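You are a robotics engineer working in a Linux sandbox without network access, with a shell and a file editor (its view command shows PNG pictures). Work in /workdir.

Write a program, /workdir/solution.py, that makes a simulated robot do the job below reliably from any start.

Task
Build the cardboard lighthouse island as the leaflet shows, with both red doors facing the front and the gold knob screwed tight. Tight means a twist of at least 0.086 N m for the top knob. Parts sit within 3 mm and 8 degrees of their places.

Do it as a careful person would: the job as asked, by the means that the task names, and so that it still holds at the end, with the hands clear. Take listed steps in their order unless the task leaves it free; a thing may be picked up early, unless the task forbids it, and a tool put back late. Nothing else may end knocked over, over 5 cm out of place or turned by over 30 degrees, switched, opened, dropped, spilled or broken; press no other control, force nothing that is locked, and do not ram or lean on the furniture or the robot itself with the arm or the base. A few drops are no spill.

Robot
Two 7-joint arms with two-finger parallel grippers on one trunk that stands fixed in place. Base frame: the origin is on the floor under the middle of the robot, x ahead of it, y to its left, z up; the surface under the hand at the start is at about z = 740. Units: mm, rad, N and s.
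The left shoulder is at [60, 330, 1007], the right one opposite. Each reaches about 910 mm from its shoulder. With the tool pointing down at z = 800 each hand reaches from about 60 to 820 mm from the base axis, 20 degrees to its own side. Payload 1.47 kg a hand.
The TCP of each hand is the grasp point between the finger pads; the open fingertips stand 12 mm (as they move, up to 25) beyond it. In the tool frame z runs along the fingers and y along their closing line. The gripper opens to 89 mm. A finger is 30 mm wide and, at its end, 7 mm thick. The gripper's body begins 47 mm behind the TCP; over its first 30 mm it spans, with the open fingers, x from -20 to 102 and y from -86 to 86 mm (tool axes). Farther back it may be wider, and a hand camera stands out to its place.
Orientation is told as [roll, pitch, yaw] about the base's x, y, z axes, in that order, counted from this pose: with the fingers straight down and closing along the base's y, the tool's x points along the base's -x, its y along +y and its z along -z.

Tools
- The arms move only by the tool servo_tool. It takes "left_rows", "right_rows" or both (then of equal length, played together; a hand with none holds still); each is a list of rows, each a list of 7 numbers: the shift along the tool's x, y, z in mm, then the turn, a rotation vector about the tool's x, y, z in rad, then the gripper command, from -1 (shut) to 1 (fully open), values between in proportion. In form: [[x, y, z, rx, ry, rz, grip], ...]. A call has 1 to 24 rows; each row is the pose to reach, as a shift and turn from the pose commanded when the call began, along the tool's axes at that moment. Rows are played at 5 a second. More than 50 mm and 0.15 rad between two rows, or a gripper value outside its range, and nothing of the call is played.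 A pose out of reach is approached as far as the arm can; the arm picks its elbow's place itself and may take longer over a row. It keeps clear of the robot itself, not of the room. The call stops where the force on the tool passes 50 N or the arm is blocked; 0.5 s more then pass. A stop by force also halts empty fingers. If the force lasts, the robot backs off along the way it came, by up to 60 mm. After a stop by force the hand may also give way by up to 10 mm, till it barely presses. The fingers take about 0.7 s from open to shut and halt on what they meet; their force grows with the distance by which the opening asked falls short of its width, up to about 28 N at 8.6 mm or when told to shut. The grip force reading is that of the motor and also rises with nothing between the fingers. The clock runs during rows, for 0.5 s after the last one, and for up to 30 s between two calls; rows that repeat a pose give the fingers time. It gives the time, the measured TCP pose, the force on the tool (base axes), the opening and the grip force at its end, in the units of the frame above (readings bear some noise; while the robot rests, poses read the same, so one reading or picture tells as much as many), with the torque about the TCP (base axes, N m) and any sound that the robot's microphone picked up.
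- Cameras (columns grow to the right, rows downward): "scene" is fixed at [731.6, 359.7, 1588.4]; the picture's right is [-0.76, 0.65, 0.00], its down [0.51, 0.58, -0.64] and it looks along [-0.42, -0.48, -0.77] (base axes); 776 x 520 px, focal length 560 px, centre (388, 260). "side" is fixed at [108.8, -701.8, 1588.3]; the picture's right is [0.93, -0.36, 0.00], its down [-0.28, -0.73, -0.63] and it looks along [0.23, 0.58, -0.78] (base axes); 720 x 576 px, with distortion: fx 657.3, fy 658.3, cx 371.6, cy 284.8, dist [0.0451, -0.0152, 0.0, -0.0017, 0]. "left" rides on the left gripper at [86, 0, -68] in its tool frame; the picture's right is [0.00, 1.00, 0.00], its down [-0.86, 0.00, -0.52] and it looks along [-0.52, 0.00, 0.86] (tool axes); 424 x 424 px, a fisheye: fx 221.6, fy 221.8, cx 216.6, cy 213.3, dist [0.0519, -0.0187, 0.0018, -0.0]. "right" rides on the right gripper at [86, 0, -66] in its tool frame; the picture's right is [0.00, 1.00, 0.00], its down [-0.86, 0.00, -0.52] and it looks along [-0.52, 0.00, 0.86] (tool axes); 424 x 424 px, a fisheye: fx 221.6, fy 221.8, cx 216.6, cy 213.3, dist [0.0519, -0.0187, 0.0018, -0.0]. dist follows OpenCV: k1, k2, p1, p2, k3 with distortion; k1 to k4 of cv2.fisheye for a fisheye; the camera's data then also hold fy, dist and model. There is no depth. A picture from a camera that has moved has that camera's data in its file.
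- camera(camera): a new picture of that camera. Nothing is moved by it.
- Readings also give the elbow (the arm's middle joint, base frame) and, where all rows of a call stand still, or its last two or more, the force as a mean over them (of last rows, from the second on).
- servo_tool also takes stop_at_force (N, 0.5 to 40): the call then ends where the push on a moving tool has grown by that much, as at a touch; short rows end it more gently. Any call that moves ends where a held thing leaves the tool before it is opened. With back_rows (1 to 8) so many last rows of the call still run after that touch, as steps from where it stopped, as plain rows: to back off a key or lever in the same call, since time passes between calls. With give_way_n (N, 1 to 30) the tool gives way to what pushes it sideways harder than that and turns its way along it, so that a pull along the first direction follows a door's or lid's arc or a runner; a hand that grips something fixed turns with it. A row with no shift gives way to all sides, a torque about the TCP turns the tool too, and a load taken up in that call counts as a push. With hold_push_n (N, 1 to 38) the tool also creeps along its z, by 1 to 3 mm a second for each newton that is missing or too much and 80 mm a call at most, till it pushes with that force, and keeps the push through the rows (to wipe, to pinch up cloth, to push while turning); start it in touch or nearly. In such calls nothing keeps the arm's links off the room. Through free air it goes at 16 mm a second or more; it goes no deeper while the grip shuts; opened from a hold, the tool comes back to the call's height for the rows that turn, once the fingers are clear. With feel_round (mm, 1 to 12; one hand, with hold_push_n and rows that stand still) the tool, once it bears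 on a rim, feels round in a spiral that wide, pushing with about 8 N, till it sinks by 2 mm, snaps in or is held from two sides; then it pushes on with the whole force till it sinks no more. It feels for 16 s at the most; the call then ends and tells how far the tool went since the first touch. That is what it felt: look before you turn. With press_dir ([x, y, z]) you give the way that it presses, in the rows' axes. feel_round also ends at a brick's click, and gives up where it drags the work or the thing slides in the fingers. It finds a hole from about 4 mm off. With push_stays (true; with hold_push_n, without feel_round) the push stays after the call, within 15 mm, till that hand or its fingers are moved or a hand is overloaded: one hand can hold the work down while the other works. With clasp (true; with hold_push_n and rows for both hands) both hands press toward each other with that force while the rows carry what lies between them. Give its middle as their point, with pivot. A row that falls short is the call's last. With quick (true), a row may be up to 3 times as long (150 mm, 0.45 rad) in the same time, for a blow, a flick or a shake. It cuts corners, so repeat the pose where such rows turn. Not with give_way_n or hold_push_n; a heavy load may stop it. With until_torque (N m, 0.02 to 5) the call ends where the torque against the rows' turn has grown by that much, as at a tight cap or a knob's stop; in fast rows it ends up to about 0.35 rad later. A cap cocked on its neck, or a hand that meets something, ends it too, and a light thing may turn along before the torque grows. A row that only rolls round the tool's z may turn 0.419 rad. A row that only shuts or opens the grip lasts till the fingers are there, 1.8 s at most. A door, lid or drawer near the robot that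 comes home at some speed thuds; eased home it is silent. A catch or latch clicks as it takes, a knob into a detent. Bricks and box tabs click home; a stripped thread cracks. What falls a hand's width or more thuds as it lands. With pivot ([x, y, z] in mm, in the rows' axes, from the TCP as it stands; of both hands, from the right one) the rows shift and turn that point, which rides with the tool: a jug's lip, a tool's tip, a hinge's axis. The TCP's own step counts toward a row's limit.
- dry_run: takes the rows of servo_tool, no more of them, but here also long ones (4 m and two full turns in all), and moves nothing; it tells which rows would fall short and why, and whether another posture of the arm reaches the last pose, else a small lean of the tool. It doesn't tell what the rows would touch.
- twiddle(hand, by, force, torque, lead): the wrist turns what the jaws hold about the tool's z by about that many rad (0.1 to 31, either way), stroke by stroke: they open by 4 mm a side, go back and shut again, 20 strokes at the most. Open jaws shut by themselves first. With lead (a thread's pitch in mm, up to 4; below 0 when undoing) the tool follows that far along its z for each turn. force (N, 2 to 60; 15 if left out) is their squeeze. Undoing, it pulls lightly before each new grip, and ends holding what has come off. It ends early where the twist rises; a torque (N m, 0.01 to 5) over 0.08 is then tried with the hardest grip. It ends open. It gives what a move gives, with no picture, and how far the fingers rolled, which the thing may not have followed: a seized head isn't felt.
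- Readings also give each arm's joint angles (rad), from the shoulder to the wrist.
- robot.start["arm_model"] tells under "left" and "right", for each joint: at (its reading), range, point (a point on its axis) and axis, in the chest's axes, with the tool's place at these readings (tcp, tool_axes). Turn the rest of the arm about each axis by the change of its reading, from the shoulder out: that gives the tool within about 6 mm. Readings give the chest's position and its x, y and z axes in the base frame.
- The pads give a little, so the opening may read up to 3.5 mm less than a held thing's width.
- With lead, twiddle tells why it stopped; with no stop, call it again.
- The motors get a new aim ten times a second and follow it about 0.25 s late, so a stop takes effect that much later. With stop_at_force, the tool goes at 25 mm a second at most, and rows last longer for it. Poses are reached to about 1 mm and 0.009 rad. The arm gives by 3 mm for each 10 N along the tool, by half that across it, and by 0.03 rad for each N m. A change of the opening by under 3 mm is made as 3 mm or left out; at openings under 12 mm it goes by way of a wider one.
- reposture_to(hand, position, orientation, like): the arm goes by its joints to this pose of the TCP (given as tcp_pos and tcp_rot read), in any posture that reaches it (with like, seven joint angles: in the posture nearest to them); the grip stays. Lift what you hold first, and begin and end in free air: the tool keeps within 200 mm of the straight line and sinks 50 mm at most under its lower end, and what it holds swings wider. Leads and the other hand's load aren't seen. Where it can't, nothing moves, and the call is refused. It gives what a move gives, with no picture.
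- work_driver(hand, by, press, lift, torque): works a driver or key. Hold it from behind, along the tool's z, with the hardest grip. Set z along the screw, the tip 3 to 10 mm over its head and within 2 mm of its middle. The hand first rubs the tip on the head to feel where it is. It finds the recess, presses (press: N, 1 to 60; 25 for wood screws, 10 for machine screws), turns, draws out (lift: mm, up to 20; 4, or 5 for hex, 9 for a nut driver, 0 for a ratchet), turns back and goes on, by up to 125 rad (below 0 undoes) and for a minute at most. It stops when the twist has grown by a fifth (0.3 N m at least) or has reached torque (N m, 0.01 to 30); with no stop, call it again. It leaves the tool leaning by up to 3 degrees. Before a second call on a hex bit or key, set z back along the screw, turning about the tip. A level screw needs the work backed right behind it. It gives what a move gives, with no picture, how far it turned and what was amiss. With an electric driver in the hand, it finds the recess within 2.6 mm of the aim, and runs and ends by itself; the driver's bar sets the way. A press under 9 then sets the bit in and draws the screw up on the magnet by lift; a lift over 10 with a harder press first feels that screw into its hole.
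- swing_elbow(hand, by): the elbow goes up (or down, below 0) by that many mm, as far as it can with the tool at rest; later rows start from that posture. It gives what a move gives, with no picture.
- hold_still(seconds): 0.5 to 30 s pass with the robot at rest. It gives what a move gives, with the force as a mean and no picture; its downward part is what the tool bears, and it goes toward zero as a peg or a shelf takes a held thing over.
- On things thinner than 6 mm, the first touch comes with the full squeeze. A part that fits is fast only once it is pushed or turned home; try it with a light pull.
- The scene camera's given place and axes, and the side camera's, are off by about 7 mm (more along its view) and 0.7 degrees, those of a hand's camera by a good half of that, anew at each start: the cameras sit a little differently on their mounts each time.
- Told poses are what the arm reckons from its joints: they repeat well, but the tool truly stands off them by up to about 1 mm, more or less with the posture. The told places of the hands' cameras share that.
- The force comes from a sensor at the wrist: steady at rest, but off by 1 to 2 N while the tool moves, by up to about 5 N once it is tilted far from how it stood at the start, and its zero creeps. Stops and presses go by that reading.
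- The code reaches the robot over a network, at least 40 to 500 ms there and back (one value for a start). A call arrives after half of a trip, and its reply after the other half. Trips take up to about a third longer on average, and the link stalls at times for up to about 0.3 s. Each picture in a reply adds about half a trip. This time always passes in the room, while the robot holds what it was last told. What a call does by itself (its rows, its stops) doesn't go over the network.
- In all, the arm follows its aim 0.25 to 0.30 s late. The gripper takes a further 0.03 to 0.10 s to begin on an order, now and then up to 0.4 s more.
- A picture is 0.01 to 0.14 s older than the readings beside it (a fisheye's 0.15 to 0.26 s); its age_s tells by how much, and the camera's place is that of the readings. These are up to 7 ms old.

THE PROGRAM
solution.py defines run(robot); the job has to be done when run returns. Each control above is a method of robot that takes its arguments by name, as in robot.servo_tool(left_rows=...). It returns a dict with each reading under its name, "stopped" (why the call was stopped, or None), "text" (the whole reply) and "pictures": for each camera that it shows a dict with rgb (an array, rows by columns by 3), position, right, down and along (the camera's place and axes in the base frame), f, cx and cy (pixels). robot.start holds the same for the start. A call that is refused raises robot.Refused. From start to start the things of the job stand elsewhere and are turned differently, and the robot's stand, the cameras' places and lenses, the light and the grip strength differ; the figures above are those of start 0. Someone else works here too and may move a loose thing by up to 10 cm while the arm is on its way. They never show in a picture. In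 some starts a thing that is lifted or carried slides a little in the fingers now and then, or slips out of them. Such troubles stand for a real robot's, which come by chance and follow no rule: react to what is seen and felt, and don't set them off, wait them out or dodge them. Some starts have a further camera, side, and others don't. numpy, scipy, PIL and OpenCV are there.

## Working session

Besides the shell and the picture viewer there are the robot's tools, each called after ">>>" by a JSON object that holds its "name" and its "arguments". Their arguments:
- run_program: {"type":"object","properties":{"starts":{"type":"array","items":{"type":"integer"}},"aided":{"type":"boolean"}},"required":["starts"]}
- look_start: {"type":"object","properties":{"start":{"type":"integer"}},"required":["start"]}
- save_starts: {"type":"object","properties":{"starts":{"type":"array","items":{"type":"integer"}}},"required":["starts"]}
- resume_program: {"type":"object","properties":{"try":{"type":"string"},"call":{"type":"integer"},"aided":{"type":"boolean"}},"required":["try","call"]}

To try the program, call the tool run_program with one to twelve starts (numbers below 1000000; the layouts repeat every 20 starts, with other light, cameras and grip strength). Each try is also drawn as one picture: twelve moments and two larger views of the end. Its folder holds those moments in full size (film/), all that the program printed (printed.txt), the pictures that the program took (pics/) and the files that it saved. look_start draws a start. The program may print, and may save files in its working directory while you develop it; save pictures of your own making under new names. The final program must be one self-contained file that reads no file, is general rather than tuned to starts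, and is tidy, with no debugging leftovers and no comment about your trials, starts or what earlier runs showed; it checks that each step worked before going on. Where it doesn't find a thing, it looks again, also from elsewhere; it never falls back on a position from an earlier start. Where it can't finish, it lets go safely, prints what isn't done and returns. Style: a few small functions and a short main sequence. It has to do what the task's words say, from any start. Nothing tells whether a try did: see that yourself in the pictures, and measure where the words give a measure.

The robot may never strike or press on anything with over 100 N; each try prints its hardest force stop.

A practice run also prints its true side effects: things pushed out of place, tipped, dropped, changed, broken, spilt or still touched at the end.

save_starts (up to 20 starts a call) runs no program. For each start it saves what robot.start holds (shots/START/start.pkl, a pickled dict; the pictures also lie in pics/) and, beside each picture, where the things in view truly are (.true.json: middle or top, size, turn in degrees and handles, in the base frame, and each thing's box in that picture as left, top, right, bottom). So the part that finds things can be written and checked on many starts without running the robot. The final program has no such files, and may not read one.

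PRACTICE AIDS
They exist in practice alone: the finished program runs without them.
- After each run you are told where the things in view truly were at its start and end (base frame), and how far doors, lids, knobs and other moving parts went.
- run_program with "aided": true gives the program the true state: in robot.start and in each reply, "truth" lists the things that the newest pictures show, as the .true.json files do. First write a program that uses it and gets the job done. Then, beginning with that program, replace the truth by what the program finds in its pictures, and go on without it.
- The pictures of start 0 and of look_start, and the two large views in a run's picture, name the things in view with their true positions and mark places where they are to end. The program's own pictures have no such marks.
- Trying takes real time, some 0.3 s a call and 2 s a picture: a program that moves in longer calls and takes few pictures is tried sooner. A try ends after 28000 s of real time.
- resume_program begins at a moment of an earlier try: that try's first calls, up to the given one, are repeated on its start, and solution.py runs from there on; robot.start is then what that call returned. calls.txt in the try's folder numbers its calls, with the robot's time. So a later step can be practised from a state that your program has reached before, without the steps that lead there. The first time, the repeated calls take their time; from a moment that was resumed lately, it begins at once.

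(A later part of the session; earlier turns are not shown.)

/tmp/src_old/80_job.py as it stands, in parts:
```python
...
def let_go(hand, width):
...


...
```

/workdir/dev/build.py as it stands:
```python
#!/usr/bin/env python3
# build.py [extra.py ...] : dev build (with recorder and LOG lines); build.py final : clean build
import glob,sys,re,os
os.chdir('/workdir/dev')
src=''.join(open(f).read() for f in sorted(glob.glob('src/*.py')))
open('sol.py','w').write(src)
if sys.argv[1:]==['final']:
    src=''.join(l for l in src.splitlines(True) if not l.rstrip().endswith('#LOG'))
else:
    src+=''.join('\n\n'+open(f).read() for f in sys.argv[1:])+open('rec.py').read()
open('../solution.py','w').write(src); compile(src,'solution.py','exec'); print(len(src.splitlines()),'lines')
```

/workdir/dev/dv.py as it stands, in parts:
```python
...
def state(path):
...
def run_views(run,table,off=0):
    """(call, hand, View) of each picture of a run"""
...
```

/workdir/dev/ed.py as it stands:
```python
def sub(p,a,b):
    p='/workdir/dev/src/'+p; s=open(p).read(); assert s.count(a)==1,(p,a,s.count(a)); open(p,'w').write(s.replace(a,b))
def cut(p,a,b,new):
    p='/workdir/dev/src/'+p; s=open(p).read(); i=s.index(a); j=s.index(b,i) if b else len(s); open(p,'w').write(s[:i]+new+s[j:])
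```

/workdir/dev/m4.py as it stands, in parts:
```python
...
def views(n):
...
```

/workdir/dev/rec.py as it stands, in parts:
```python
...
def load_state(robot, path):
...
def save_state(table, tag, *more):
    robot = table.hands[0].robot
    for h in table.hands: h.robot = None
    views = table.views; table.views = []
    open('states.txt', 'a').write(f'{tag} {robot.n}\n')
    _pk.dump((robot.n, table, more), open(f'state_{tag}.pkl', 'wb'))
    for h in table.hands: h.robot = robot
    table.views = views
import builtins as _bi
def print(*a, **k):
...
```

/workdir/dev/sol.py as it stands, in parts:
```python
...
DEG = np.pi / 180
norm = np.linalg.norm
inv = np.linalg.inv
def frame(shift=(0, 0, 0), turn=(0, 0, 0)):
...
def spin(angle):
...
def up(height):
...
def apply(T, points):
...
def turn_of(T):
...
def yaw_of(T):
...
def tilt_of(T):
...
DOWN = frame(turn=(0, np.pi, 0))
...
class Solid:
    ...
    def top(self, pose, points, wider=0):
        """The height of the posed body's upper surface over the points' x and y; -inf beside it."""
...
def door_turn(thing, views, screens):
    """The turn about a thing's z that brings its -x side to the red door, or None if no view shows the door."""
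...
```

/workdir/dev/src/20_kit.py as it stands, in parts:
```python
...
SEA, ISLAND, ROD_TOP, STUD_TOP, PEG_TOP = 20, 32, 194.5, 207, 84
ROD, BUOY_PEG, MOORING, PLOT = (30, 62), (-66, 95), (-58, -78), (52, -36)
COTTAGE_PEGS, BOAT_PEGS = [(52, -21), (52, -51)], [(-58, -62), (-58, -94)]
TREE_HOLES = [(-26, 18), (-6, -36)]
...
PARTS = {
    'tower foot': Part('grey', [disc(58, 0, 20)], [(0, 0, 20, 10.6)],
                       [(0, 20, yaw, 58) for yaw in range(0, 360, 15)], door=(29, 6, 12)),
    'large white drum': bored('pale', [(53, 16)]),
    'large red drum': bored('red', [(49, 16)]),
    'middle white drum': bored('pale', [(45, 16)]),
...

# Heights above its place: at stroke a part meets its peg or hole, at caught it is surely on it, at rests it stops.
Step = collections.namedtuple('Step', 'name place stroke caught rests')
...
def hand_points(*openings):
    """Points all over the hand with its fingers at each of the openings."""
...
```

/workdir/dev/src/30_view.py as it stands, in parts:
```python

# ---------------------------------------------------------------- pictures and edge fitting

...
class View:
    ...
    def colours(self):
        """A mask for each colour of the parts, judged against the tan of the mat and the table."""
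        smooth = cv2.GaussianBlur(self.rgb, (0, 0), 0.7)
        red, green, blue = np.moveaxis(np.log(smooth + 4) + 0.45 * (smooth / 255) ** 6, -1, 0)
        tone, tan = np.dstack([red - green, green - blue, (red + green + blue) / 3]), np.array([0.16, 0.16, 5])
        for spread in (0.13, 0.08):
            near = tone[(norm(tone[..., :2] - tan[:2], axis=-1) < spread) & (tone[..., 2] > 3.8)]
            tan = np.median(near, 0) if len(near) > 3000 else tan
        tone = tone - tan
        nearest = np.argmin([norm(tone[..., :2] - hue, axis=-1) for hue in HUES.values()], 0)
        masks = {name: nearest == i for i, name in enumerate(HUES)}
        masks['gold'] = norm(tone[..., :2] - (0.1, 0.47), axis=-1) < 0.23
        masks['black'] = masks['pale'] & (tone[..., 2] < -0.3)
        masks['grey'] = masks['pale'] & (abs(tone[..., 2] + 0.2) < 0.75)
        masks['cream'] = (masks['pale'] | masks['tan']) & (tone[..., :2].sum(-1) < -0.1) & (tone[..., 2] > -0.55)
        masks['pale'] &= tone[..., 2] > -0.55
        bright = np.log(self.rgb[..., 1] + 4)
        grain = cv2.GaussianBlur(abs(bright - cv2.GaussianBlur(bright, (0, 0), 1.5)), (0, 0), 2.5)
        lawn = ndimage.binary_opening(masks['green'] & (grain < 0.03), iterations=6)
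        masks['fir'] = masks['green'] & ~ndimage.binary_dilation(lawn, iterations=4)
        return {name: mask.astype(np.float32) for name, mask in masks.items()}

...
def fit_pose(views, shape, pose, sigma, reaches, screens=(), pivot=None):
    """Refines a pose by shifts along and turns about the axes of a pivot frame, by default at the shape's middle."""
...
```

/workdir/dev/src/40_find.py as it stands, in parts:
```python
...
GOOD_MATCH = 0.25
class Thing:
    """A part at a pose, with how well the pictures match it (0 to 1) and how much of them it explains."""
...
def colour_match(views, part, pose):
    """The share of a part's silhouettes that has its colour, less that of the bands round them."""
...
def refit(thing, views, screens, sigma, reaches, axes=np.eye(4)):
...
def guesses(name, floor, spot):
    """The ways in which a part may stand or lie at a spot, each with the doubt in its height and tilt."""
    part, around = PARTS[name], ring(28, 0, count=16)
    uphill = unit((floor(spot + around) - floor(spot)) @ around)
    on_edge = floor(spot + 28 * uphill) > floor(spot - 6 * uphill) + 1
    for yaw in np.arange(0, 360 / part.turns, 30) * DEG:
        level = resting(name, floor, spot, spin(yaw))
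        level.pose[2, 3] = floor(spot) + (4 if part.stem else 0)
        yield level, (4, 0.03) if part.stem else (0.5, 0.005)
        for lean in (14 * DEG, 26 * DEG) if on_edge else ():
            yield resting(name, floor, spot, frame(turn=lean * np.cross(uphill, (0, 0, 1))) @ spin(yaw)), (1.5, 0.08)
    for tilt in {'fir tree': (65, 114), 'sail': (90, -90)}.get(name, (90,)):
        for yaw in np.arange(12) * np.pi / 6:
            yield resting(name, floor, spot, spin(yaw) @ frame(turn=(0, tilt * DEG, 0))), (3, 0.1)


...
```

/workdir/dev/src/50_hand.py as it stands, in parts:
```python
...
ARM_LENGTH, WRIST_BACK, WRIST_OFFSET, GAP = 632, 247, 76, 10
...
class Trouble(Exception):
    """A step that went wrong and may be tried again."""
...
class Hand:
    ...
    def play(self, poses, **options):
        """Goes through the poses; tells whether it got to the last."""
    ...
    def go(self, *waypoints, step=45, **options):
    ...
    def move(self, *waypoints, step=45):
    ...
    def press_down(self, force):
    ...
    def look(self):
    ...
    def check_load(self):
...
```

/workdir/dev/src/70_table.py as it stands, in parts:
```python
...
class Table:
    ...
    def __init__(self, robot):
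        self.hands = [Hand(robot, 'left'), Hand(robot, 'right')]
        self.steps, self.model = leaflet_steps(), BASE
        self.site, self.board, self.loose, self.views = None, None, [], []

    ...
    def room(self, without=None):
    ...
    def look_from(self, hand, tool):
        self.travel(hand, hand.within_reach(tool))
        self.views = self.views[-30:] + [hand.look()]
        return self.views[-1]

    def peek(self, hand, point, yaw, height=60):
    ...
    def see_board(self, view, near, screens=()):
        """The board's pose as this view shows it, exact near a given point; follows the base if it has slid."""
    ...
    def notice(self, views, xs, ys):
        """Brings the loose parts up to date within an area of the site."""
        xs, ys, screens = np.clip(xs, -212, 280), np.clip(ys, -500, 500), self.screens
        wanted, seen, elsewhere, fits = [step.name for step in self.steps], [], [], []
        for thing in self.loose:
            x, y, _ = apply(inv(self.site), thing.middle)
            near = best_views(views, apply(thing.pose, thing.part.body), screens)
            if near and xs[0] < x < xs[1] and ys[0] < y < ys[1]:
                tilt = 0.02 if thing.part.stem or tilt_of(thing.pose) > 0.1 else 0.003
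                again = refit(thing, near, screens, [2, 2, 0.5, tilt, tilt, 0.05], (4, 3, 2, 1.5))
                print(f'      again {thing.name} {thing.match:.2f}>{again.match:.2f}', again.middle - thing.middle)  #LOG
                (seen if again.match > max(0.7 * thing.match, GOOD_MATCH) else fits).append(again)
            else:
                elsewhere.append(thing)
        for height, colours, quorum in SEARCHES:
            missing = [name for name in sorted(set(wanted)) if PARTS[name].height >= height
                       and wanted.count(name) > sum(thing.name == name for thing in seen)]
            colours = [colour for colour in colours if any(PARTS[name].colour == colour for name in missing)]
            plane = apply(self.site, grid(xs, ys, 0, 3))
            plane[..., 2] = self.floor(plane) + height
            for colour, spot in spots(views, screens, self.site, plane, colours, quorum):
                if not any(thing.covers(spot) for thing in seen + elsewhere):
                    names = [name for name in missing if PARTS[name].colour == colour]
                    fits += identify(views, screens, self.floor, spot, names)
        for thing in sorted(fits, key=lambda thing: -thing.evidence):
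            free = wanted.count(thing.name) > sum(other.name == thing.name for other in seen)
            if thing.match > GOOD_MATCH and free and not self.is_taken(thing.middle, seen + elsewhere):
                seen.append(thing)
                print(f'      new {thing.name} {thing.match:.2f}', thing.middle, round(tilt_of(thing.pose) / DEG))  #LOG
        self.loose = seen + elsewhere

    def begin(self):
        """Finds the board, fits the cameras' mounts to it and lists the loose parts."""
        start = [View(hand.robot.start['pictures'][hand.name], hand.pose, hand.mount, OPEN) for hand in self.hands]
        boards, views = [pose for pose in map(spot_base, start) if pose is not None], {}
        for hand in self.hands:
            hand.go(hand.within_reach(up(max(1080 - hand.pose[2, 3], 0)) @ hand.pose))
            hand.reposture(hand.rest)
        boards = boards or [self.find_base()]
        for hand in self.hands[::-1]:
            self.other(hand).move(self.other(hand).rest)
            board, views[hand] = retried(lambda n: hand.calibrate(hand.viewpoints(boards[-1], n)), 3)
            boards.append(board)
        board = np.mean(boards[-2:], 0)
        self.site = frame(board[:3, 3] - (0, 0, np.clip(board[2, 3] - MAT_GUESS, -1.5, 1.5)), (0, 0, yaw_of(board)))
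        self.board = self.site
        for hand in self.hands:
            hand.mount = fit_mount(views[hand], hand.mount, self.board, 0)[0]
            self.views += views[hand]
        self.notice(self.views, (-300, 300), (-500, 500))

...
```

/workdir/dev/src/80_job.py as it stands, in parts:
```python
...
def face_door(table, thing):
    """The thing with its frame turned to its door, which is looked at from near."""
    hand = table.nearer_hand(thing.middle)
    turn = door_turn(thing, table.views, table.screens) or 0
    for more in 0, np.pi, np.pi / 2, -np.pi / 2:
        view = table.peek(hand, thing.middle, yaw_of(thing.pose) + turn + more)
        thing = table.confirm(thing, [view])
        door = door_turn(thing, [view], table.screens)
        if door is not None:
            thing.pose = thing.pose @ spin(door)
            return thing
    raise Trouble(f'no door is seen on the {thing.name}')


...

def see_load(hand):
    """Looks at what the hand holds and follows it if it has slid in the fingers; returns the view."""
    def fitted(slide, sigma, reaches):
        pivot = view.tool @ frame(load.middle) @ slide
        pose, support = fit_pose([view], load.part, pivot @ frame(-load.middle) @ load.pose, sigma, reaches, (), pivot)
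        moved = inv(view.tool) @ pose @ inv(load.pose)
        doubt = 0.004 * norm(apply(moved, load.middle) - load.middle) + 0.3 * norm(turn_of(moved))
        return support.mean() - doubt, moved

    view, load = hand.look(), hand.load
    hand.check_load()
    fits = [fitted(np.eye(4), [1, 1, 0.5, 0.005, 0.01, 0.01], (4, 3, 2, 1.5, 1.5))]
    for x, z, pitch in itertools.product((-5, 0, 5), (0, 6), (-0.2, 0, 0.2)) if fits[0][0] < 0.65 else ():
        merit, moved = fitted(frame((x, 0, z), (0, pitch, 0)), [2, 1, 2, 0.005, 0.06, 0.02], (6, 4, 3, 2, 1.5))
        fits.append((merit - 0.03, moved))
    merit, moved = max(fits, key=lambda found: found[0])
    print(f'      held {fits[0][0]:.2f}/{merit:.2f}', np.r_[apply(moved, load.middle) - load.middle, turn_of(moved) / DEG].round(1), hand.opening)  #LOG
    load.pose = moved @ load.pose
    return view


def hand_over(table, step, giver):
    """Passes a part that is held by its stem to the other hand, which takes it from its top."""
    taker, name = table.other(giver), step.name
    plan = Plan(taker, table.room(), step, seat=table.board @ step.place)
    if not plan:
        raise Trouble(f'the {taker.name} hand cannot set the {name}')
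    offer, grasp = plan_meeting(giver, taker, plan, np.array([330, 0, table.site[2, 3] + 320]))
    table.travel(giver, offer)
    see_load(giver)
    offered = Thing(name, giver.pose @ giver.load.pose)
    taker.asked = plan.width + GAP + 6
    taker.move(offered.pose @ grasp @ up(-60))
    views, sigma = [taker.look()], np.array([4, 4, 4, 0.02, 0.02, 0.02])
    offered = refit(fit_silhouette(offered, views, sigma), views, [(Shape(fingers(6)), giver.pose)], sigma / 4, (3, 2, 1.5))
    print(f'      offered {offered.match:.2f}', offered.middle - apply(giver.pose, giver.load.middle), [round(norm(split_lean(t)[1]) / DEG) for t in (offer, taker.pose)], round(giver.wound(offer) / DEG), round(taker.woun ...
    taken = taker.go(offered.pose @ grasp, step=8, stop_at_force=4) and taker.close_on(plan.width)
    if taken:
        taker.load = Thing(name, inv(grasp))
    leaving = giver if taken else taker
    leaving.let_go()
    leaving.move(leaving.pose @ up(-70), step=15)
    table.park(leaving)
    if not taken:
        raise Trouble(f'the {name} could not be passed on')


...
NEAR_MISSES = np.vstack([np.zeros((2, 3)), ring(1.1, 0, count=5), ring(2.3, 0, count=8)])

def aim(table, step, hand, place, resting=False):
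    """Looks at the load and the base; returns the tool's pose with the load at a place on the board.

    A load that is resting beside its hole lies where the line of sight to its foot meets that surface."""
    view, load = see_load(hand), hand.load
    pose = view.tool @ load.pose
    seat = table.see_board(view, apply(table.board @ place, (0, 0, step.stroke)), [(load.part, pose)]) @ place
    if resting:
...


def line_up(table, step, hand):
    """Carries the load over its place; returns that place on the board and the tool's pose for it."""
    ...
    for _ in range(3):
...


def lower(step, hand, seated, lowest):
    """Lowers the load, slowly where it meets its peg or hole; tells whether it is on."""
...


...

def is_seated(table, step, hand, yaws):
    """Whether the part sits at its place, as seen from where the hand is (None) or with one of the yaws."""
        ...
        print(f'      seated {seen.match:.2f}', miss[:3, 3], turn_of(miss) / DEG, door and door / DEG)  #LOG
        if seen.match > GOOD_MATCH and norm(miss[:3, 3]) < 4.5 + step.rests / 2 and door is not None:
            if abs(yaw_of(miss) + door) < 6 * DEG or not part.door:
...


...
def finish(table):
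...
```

View /workdir/v/a.png

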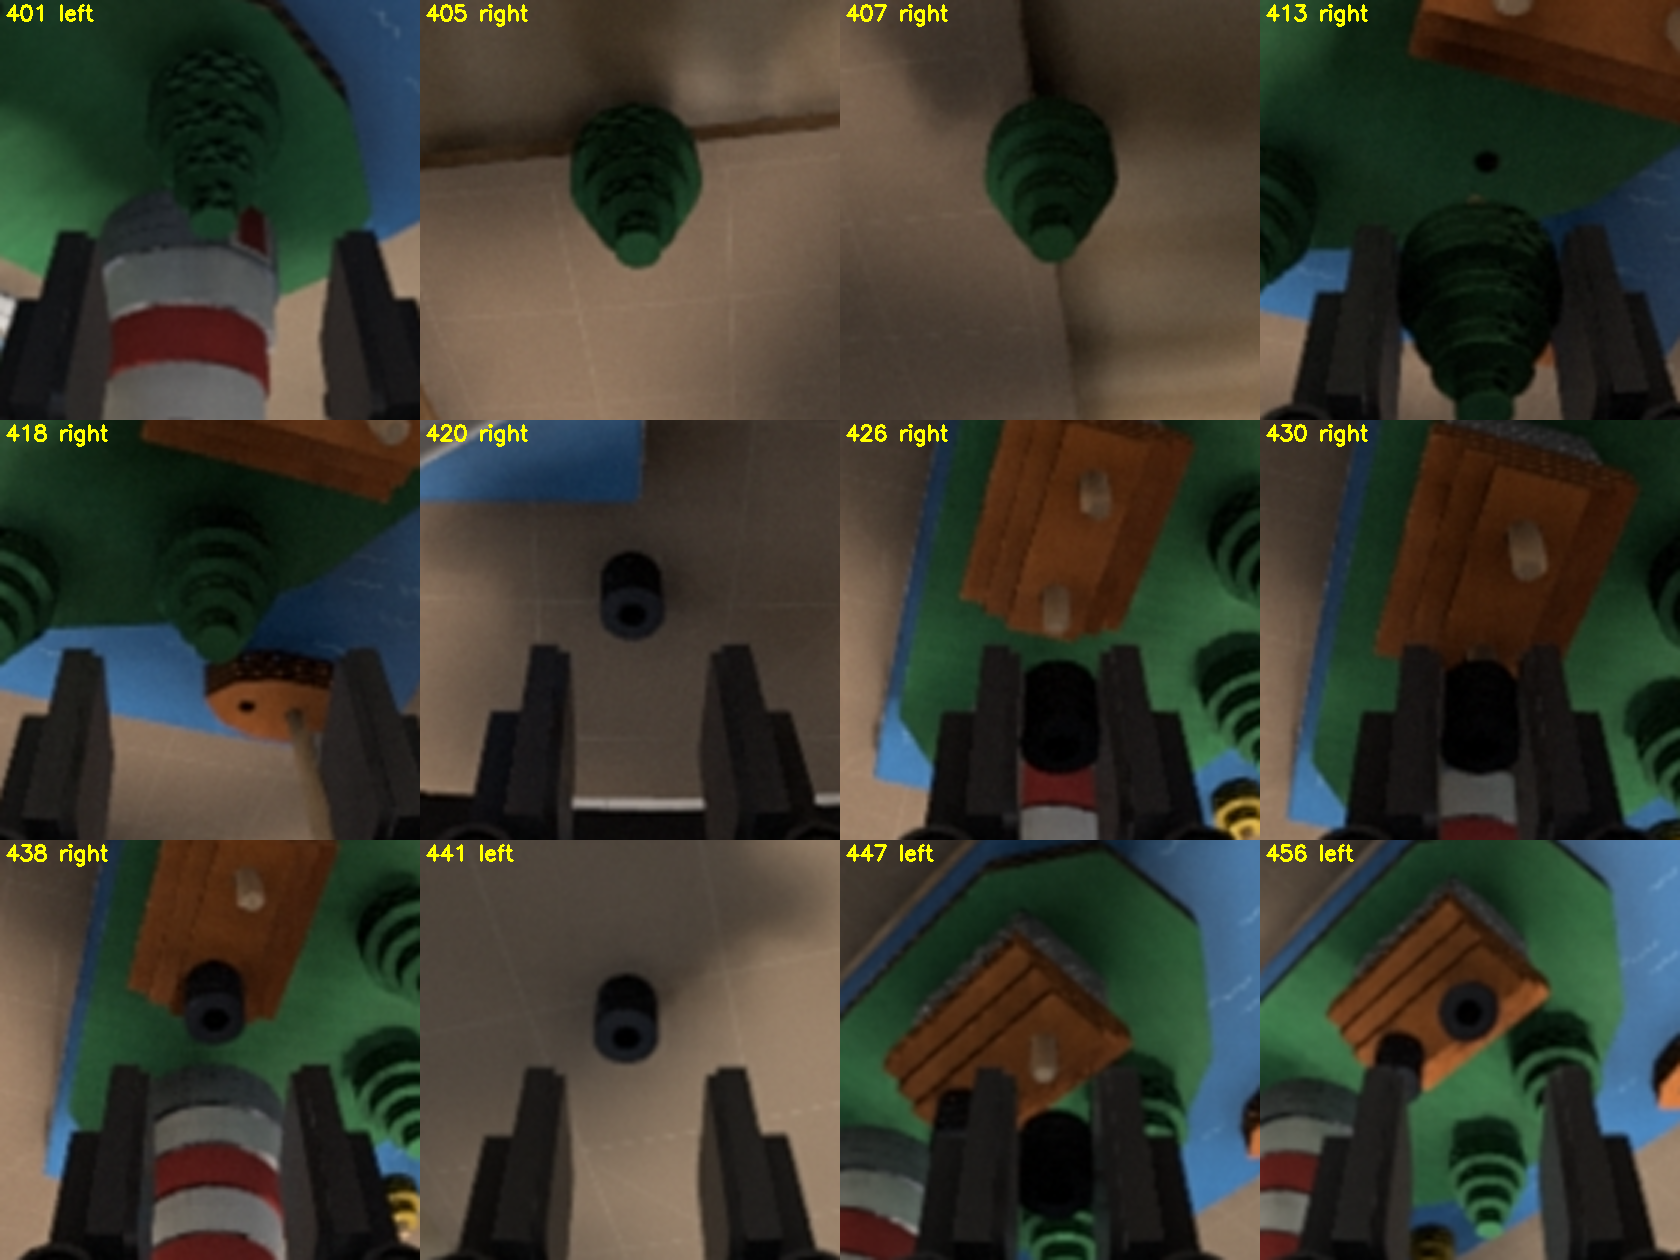

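```bash
cd /workdir/dev; cat > e1.py <<'E'
from ed import *
sub('30_view.py',"""        lawn = ndimage.binary_opening(masks['green'] & (grain < 0.03), iterations=6)
""","""        patches = ndimage.label(ndimage.binary_opening(masks['green'] & (grain < 0.03), iterations=4))[0]
        lawn = (patches > 0) & (np.bincount(patches.ravel())[patches] > 2500)
""")
cut('20_kit.py',"# Heights above its place","# -------",'''# Heights above its place: over stroke a part is clear of its peg or hole, at meets a near miss stops it,
# under caught it is surely on, and at rests it can go no lower.
Step = collections.namedtuple('Step', 'name place stroke meets caught rests')


def leaflet_steps():
    def step(name, at, z, entry, narrows=0.4, rests=0):
        meets = entry - z - narrows
        return Step(name, frame((*at, z)), entry - z, meets, max(meets - 4.5, (meets + rests) / 2), rests)

    steps, z = [], ISLAND
    for name in list(PARTS)[:10]:
        steps.append(step(name, ROD, z, STUD_TOP, narrows=STUD_TOP - ROD_TOP + 0.8))
        z += PARTS[name].height
    steps += [step('gold knob', ROD, z, STUD_TOP, rests=5.7), step('buoy', BUOY_PEG, SEA, 47.5),
              step('boat', MOORING, SEA, 32), step('cottage', PLOT, ISLAND, PEG_TOP),
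              step('sail', MOORING, SEA, SEA + 16), step('cottage roof', PLOT, ISLAND + 24, PEG_TOP)]
    steps += [step('fir tree', at, SEA, ISLAND) for at in TREE_HOLES]
    return steps + [step('chimney pot', at, ISLAND + 40, PEG_TOP) for at in COTTAGE_PEGS]


''')
sub('40_find.py',"if part.stem else (0.5, 0.005)","if part.stem else (0.05, 0.003)")
sub('70_table.py',"""                tilt = 0.02 if thing.part.stem or tilt_of(thing.pose) > 0.1 else 0.003
                again = refit(thing, near, screens, [2, 2, 0.5, tilt, tilt, 0.05], (4, 3, 2, 1.5))
""","""                height, tilt = (0.5, 0.02) if thing.part.stem or tilt_of(thing.pose) > 0.1 else (0.02, 0.002)
                again = refit(thing, near, screens, [2, 2, height, tilt, tilt, 0.05], (4, 3, 2, 1.5))
""")
cut('80_job.py',"def see_load","def hand_over",'''def see_load(hand):
    """Looks at what the hand holds and follows it if it has slid in the fingers; returns the view.

    A picture tells little about the distance, so the load is hardly moved along the line of sight."""
    def fitted(across, pitch, sigma, reaches):
        pivot = view.tool @ facing @ frame((across, 0, 0), (0, pitch, 0))
        pose, support = fit_pose([view], load.part, pivot @ inv(facing) @ load.pose, sigma, reaches, (), pivot)
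        moved = inv(view.tool) @ pose @ inv(load.pose)
        doubt = 0.004 * norm(apply(moved, load.middle) - load.middle) + 0.3 * norm(turn_of(moved))
        return support.mean() - doubt, moved

    view, load = hand.look(), hand.load
    hand.check_load()
    sight = load.middle - hand.mount[:3, 3]
    facing = frame(load.middle, (0, np.arctan2(sight[0], sight[2]), 0))
    fits = [fitted(0, 0, [1, 1, 0.03, 0.005, 0.01, 0.005], (4, 3, 2, 1.5, 1.5))]
    for across, pitch in itertools.product((-8, -4, 0, 4, 8), (-0.2, 0, 0.2)) if fits[0][0] < 0.65 else ():
        merit, moved = fitted(across, pitch, [2, 1, 0.2, 0.01, 0.06, 0.01], (6, 4, 3, 2, 1.5))
        fits.append((merit - 0.06, moved))
    merit, moved = max(fits, key=lambda found: found[0])
    print(f'      held {fits[0][0]:.2f}/{merit:.2f}', np.r_[apply(moved, load.middle) - load.middle, turn_of(moved) / DEG].round(1), hand.opening)  #LOG
    load.pose = moved @ load.pose
    return view


''')
cut('80_job.py',"def aim(","def line_up",'''def aim(table, step, hand, place, stuck=False):
    """Looks at the load and the base; returns the tool's pose with the load at a place on the board.

    A load that is stuck lies where the line of sight to it meets the peg's axis, or else the peg's top."""
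    view, load = see_load(hand), hand.load
    pose = view.tool @ load.pose
    board = table.see_board(view, apply(table.board @ place, (0, 0, step.meets)), [(load.part, pose)])
    if stuck:
        miss, sight = (board @ place - pose)[:3, 3], (pose - view.camera)[:3, 3] / (pose - view.camera)[2, 3]
        rise = miss[:2] @ sight[:2] / (sight[:2] @ sight[:2] + 0.1)
        rise = rise if rise - miss[2] < step.caught else miss[2] + step.meets
        print(f'      stuck at {-miss[2]:.1f} > {rise - miss[2]:.1f} meets {step.meets:.1f}', (sight * rise - miss)[:2])  #LOG
        load.pose = inv(view.tool) @ frame(sight * np.clip(rise, -7, 7)) @ pose
    seated = board @ place @ inv(load.pose)
    hand.mount = up(0.4 * (board - table.board)[2, 3]) @ hand.mount
    return seated


''')
cut('80_job.py',"def lower(","def is_seated",'''def lower(step, hand, seated, lowest, force, firmly):
    """Lowers the load, slowly where it meets its peg or hole, till it is down or stuck."""
    for _ in range(4):
        heights = [(hand.pose - seated)[2, 3]]
        while heights[-1] > lowest:
            heights.append(max(heights[-1] - (1.2 if -4 < heights[-1] - step.meets < 10 else 4), lowest))
        if hand.play([up(z) @ seated for z in heights + heights[-1:]], stop_at_force=force - 1) or not firmly:
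            break
        touched = hand.pose[2, 3]
        hand.press_down(force)
        if hand.pose[2, 3] > touched - 1.2:
            break
    print(f'      push left {(hand.pose - seated)[2, 3]:.1f} lowest {lowest:.1f} meets {step.meets:.1f}', (hand.pose - seated)[:2, 3], hand.reply[hand.name + '_ft_force'])  #LOG
    hand.check_load()


def push_on(table, step, hand):
    """Sets the load as far down as the hand has room, trying round about if it catches, and lets go."""
    place, seated = line_up(table, step, hand)
    points = hand_points(round(hand.width), round(hand.width + GAP))
    lowest = max(table.room().rise(hand, seated, points)[0], step.rests - 1)
    hand.move(up(step.stroke + 8) @ seated, step=8)
    for number, miss in enumerate(NEAR_MISSES):
        on = (hand.pose - seated)[2, 3] < step.caught
        lower(step, hand, seated if on else frame(miss) @ seated, lowest, min(4 + number / 2, 7), number > 0)
        if (hand.pose - seated)[2, 3] > lowest + 2.5:
            seated = aim(table, step, hand, place, stuck=True)
        if (hand.pose - seated)[2, 3] < lowest + 3.2:
            hand.let_go()
            return hand.rise(50)
        if (hand.pose - seated)[2, 3] > step.caught:
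            hand.move(up(3) @ hand.pose)
    raise Trouble(f"the {step.name} doesn't go on")


''')
sub('80_job.py',"if seen.match > GOOD_MATCH and norm(miss","if seen.match > (0.22 if step.name == 'fir tree' else 0.45) and norm(miss")
E
python3 e1.py; sed -i 's/Step.__new__.__defaults__ *= *(0,)/Step.__new__.__defaults__ = (0, 0)/' rec.py dv.py; cat > x.py <<'E'
def run(robot):
    table,=load_state(robot,'022_start3/state_2.pkl'); finish(table)
E
python3 build.py x.py; cat > t6.py <<'E'
from dv import *
for run,off,st,items in (('022_start3',370,'state_4',[(401,0),(418,0),(413,0),(418,1),(438,1),(456,1),(390,1),(401,1),(456,3),(438,2)]),('021_start3',327,'state_4',[(419,0),(421,0),(423,0),(435,0),(421,1),(423,1)])):
    t,=state(f'{run}/{st}.pkl'); Vd={i:v for i,h,v in run_views(run,t,off)}
    for i,k in items:
        step=t.steps[k]; view=Vd[i]; part=PARTS[step.name]
        seat=t.board@step.place
        seat = t.see_board(view, seat[:3, 3], [(part, seat)]) @ step.place
        pose,sup=fit_pose([view],part,seat,[0.7, 0.7, 3, 0.02, 0.02, 0.05], (6, 4, 3, 2, 1.5),t.screens)
        print(run,i,k,'support',round(sup.mean(),2),'colour',round(colour_match([view],part,pose),2),(inv(seat)@pose)[:3,3])
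t,=state('022_start3/state_1.pkl'); Vd={i:v for i,h,v in run_views('022_start3',t,370)}
h=t.hands[0]
h.load=Thing('chimney pot',frame((-9,0,29))@DOWN); h.look=lambda:Vd[447]; h.check_load=lambda:0; see_load(h)
t,=state('022_start3/state_3.pkl');t.notice([Vd[405],Vd[407]],(-90,90),(-450,-270))
E
python3 t6.py | grep -v board
```

```text
1547 lines
022_start3 401 0 support 0.34 colour 0.61 [ 0.82  0.28 -0.53]
022_start3 418 0 support 0.72 colour 0.81 [-1.24  0.11 -0.99]
022_start3 413 0 support 0.61 colour 0.84 [-0.9   0.01 -0.99]
022_start3 418 1 support 0.38 colour 0.57 [-0.21  0.52  0.22]
022_start3 438 1 support 0.65 colour 0.35 [-0.21  0.2   1.01]
022_start3 456 1 support 0.62 colour 0.0 [-0.18  0.53  0.13]
022_start3 390 1 support 0.09 colour 0.04 [ 0.01 -0.51  0.76]
022_start3 401 1 support 0.08 colour 0.03 [-0.13  0.41 -2.24]
022_start3 456 3 support 0.51 colour 0.44 [ 0.78  0.06 -2.94]
022_start3 438 2 support 0.81 colour 0.68 [ 0.04  0.43 -0.79]
021_start3 419 0 support 0.08 colour -0.02 [ 0.43 -0.35 -0.7 ]
021_start3 421 0 support 0.18 colour -0.05 [ 0.38 -0.3   1.74]
021_start3 423 0 support 0.12 colour -0.07 [-0.12  0.63  2.8 ]
021_start3 435 0 support 0.14 colour -0.02 [-0.01  0.32 -0.23]
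021_start3 421 1 support 0.08 colour 0.04 [-1.16 -0.3   4.44]
021_start3 423 1 support 0.07 colour 0.03 [ 0.01 -0.48 -1.52]
      held 0.49/0.49 [-0.2  0.6 -0.2  0.  -0.1 -0. ] 42.1
      again fir tree 0.61>0.37 [-0.33  1.04  0.37]
      new fir tree 0.37 [ 464.62 -419.33  772.09] 0
```

>>> {"name": "resume_program", "arguments": {"try": "022_start3", "call": 418}}

```text
start 3: the program ran to its end; ended at 1081 s after 35 calls; force stops 0; side effects: none; picture: runs/023_start3/film.png
truly, at the start (base frame, mm): tower foot middle [405.0, 140.0, 759.0], turned -20.0 degrees; large white drum middle [468.0, 255.0, 757.0], turned -95.0 degrees; large red drum middle [283.0, -238.0, 757.0], turned -137.0 degrees; middle white drum middle [476.0, -268.0, 757.0], turned 163.0 degrees; middle red drum middle [320.0, 162.0, 757.0], turned -15.0 degrees; small white drum middle [305.0, 91.0, 757.0], turned 78.0 degrees; small red drum middle [370.0, -414.0, 757.0], turned -139.0 degrees; gallery disc middle [552.0, 278.0, 755.0], turned -76.0 degrees; lantern drum middle [400.0, -333.0, 759.0], turned -86.0 degrees; tower roof middle [490.0, 135.0, 757.0], turned -90.0 degrees; cottage middle [399.0, -224.0, 761.0], turned 114.0 degrees; cottage roof middle [661.0, -400.0, 757.0], turned -22.0 degrees; chimney pot middle [588.0, 220.0, 757.0], turned 116.0 degrees; chimney pot middle [348.0, -179.0, 757.0], turned 165.0 degrees; fir tree middle [481.0, -201.0, 765.0], turned -29.0 degrees; fir tree middle [465.0, -418.0, 768.0], turned 17.0 degrees
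truly, at the end (base frame, mm): tower foot middle [496.0, 9.0, 791.0], turned -89.0 degrees; large white drum middle [496.0, 8.0, 809.0], turned -107.0 degrees; large red drum middle [497.0, 9.0, 825.0], turned -100.0 degrees; middle white drum middle [496.0, 9.0, 841.0], turned -150.0 degrees; middle red drum middle [497.0, 9.0, 857.0], turned -29.0 degrees; small white drum middle [496.0, 8.0, 873.0], turned 70.0 degrees; small red drum middle [496.0, 9.0, 889.0], turned -32.0 degrees; gallery disc middle [496.0, 9.0, 903.0], turned -103.0 degrees; lantern drum middle [496.0, 9.0, 919.0], turned -30.0 degrees; tower roof middle [496.0, 9.0, 937.0], turned -94.0 degrees; cottage middle [520.0, -89.0, 793.0], turned -89.0 degrees; cottage roof middle [520.0, -89.0, 813.0], turned -89.0 degrees; chimney pot middle [520.0, -104.0, 829.0], turned 85.0 degrees; chimney pot middle [519.0, -74.0, 829.0], turned 105.0 degrees; fir tree middle [441.0, -36.0, 797.0], turned 133.0 degrees; fir tree middle [461.0, -89.0, 797.0], turned 46.0 degrees
The lighthouse island is built.
```

```bash
cd /workdir/runs/023_start3; cat log.txt | cut -c1-200; cd /workdir/dev; python3 build.py
```

```text
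== chimney pot 418 1015
      again chimney pot 0.82>0.77 [-1.47 -0.63  0.  ]
   plan right cost 1.1 match 0.77 lean 0 wound 207 [ 0.  0. 27.] [ 347.  -179.9  756.9] tilt 0
      grip 15 14.3 16.0 [0.7, -0.3, -0.2]
      held 0.41/0.41 [-0.5  1.4 -0.5 -0.  -0.  -0. ] 14.3
      board 0.62 n 1452 [-1.04  0.4   1.48] [-0.41  2.83  1.5 ]
      push left 9.6 lowest -1.0 meets 11.6 [ 0.65 -0.26] [0.6, -0.3, 0.0]
      held 0.39/0.39 [ 0.3  0.   0.3 -0.1  0.  -0. ] 14.3
      board 0.65 n 1351 [0.3  0.07 0.99] [ 0.9   2.62 -0.6 ]
      stuck at 9.8 > 11.6 meets 11.6 [ 1.35 -1.71]
      push left 0.2 lowest -1.0 meets 11.6 [-0.21 -0.05] [-0.8, -0.2, 3.9]
      board 0.63 n 1468 [-0.14  0.07  0.47] [-0.23  1.85  0.56]
      seated 0.65 [-0.27  0.78 -0.27] [1.01 0.6  0.23] 0
== chimney pot 435 1044
      again chimney pot 0.79>0.72 [-0.05  0.5  -0.  ]
   plan left cost 1.4 match 0.72 lean 0 wound 179 [-9.  0. 27.] [586.7 221.  756.6] tilt 0
      grip 15 14.8 15.9 [0.0, 0.0, 0.5]
      held 0.41/0.41 [-0.3  0.6 -0.3  0.  -0.1 -0. ] 14.8
      board 0.65 n 1285 [-0.09  2.14 -0.54] [ 0.69  0.33 -0.01]
      push left 10.8 lowest 0.1 meets 11.6 [ 1.26 -0.11] [-0.1, -0.1, 0.2]
      held 0.40/0.40 [ 0.   0.1  0.   0.1 -0.1  0. ] 14.8
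      board 0.69 n 1106 [-0.27 -0.23 -0.11] [ 0.2  -0.32 -0.96]
      stuck at 10.5 > 11.6 meets 11.6 [ 1.88 -0.46]
      push left 0.8 lowest 0.1 meets 11.6 [-0.22 -0.01] [-0.1, -0.1, 1.7]
      board 0.65 n 1424 [ 0.1   0.17 -0.46] [-1.77  0.57  0.41]
      seated 0.58 [ 0.02  0.42 -0.16] [ 0.5  -0.34 -0.2 ] 0
The lighthouse island is built.
1543 lines
```

```bash
cd /workdir/dev; cat > e1.py <<'E'
from ed import *
sub('30_view.py',"mask.astype(np.float32) for name","mask.astype(np.uint8) for name")
sub('70_table.py',"self.site, self.board, self.loose, self.views = None, None, [], []","self.site, self.board, self.loose = None, None, []")
sub('70_table.py',"""        self.views = self.views[-30:] + [hand.look()]
        return self.views[-1]
""","""        return hand.look()
""")
sub('70_table.py',"""            self.views += views[hand]
        self.notice(self.views, (-300""","""        self.notice(sum(views.values(), []), (-300""")
sub('70_table.py',"""                seen.append(thing)
                print(""","""                seen.append(thing)
                if thing.part.door:
                    thing.pose = thing.pose @ spin(door_turn(thing, views, screens) or 0)
                print(""")
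sub('80_job.py',"""    turn = door_turn(thing, table.views, table.screens) or 0
""","")
sub('80_job.py',"yaw_of(thing.pose) + turn + more","yaw_of(thing.pose) + more")
s=open('rec.py').read().replace("    views = table.views; table.views = []\n","").replace("    table.views = views\n","")
open('rec.py','w').write(s)
E
python3 e1.py; python3 build.py; /usr/bin/time -v python3 t_plan.py 0 11 2>&1 | egrep -v '^\s+(Page|Swaps|File|Socket|Sig|Vol|Invol|Major|Minor|Average|Exit|Percent|System|Command)' | cut -c1-170; free -m
```

```text
1540 lines
bash: line 234: /usr/bin/time: No such file or directory
               total        used        free      shared  buff/cache   available
Mem:            3984         331        3660          13         214        3653
Swap:              0           0           0
```

```bash
cd /workdir/dev && wc -l src/*.py && time python3 t_plan.py 0 11 2>&1 | tail -60
```

```text
  170 src/10_geo.py
  132 src/20_kit.py
  211 src/30_view.py
  141 src/40_find.py
  193 src/50_hand.py
  129 src/60_plan.py
  189 src/70_table.py
  337 src/80_job.py
 1502 total
== 0 20 12 missing []
    sail 0.61 [ 110.45 -300.2     6.83] [ 1.8  -0.76 -3.29]
    tower roof 0.4 tower roof [-0.37  0.28  0.01] 0 0
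== 11 20 18 missing []
    lantern drum 0.57 lantern drum [ 0.51 -1.14 -2.65] 20 21
    sail 0.44 [ 109.02 -300.62    4.14] [2.14 2.26 3.67]
    chimney pot 0.49 chimney pot [-0.31  0.36  2.51] 5 0
        [ 3.37  0.   14.37] [0.87 0.   0.5 ] [ 6.73  0.   42.71] [-0.26  0.   -0.97]
    stem right 0.5 6 [ 3.37  0.   14.37] [0.87 0.   0.5 ] meet [60, 46] 137 153 0.2
        [-5.63  0.   21.87] [0.87 0.   0.5 ] [ 2.27  0.   44.21] [ 0.26  0.   -0.97]
    stem left 2.7 10 [-5.63  0.   21.87] [0.87 0.   0.5 ] meet [60, 60] 168 239 0.4
real	0m34.818s
user	0m41.218s
sys	0m0.376s
```

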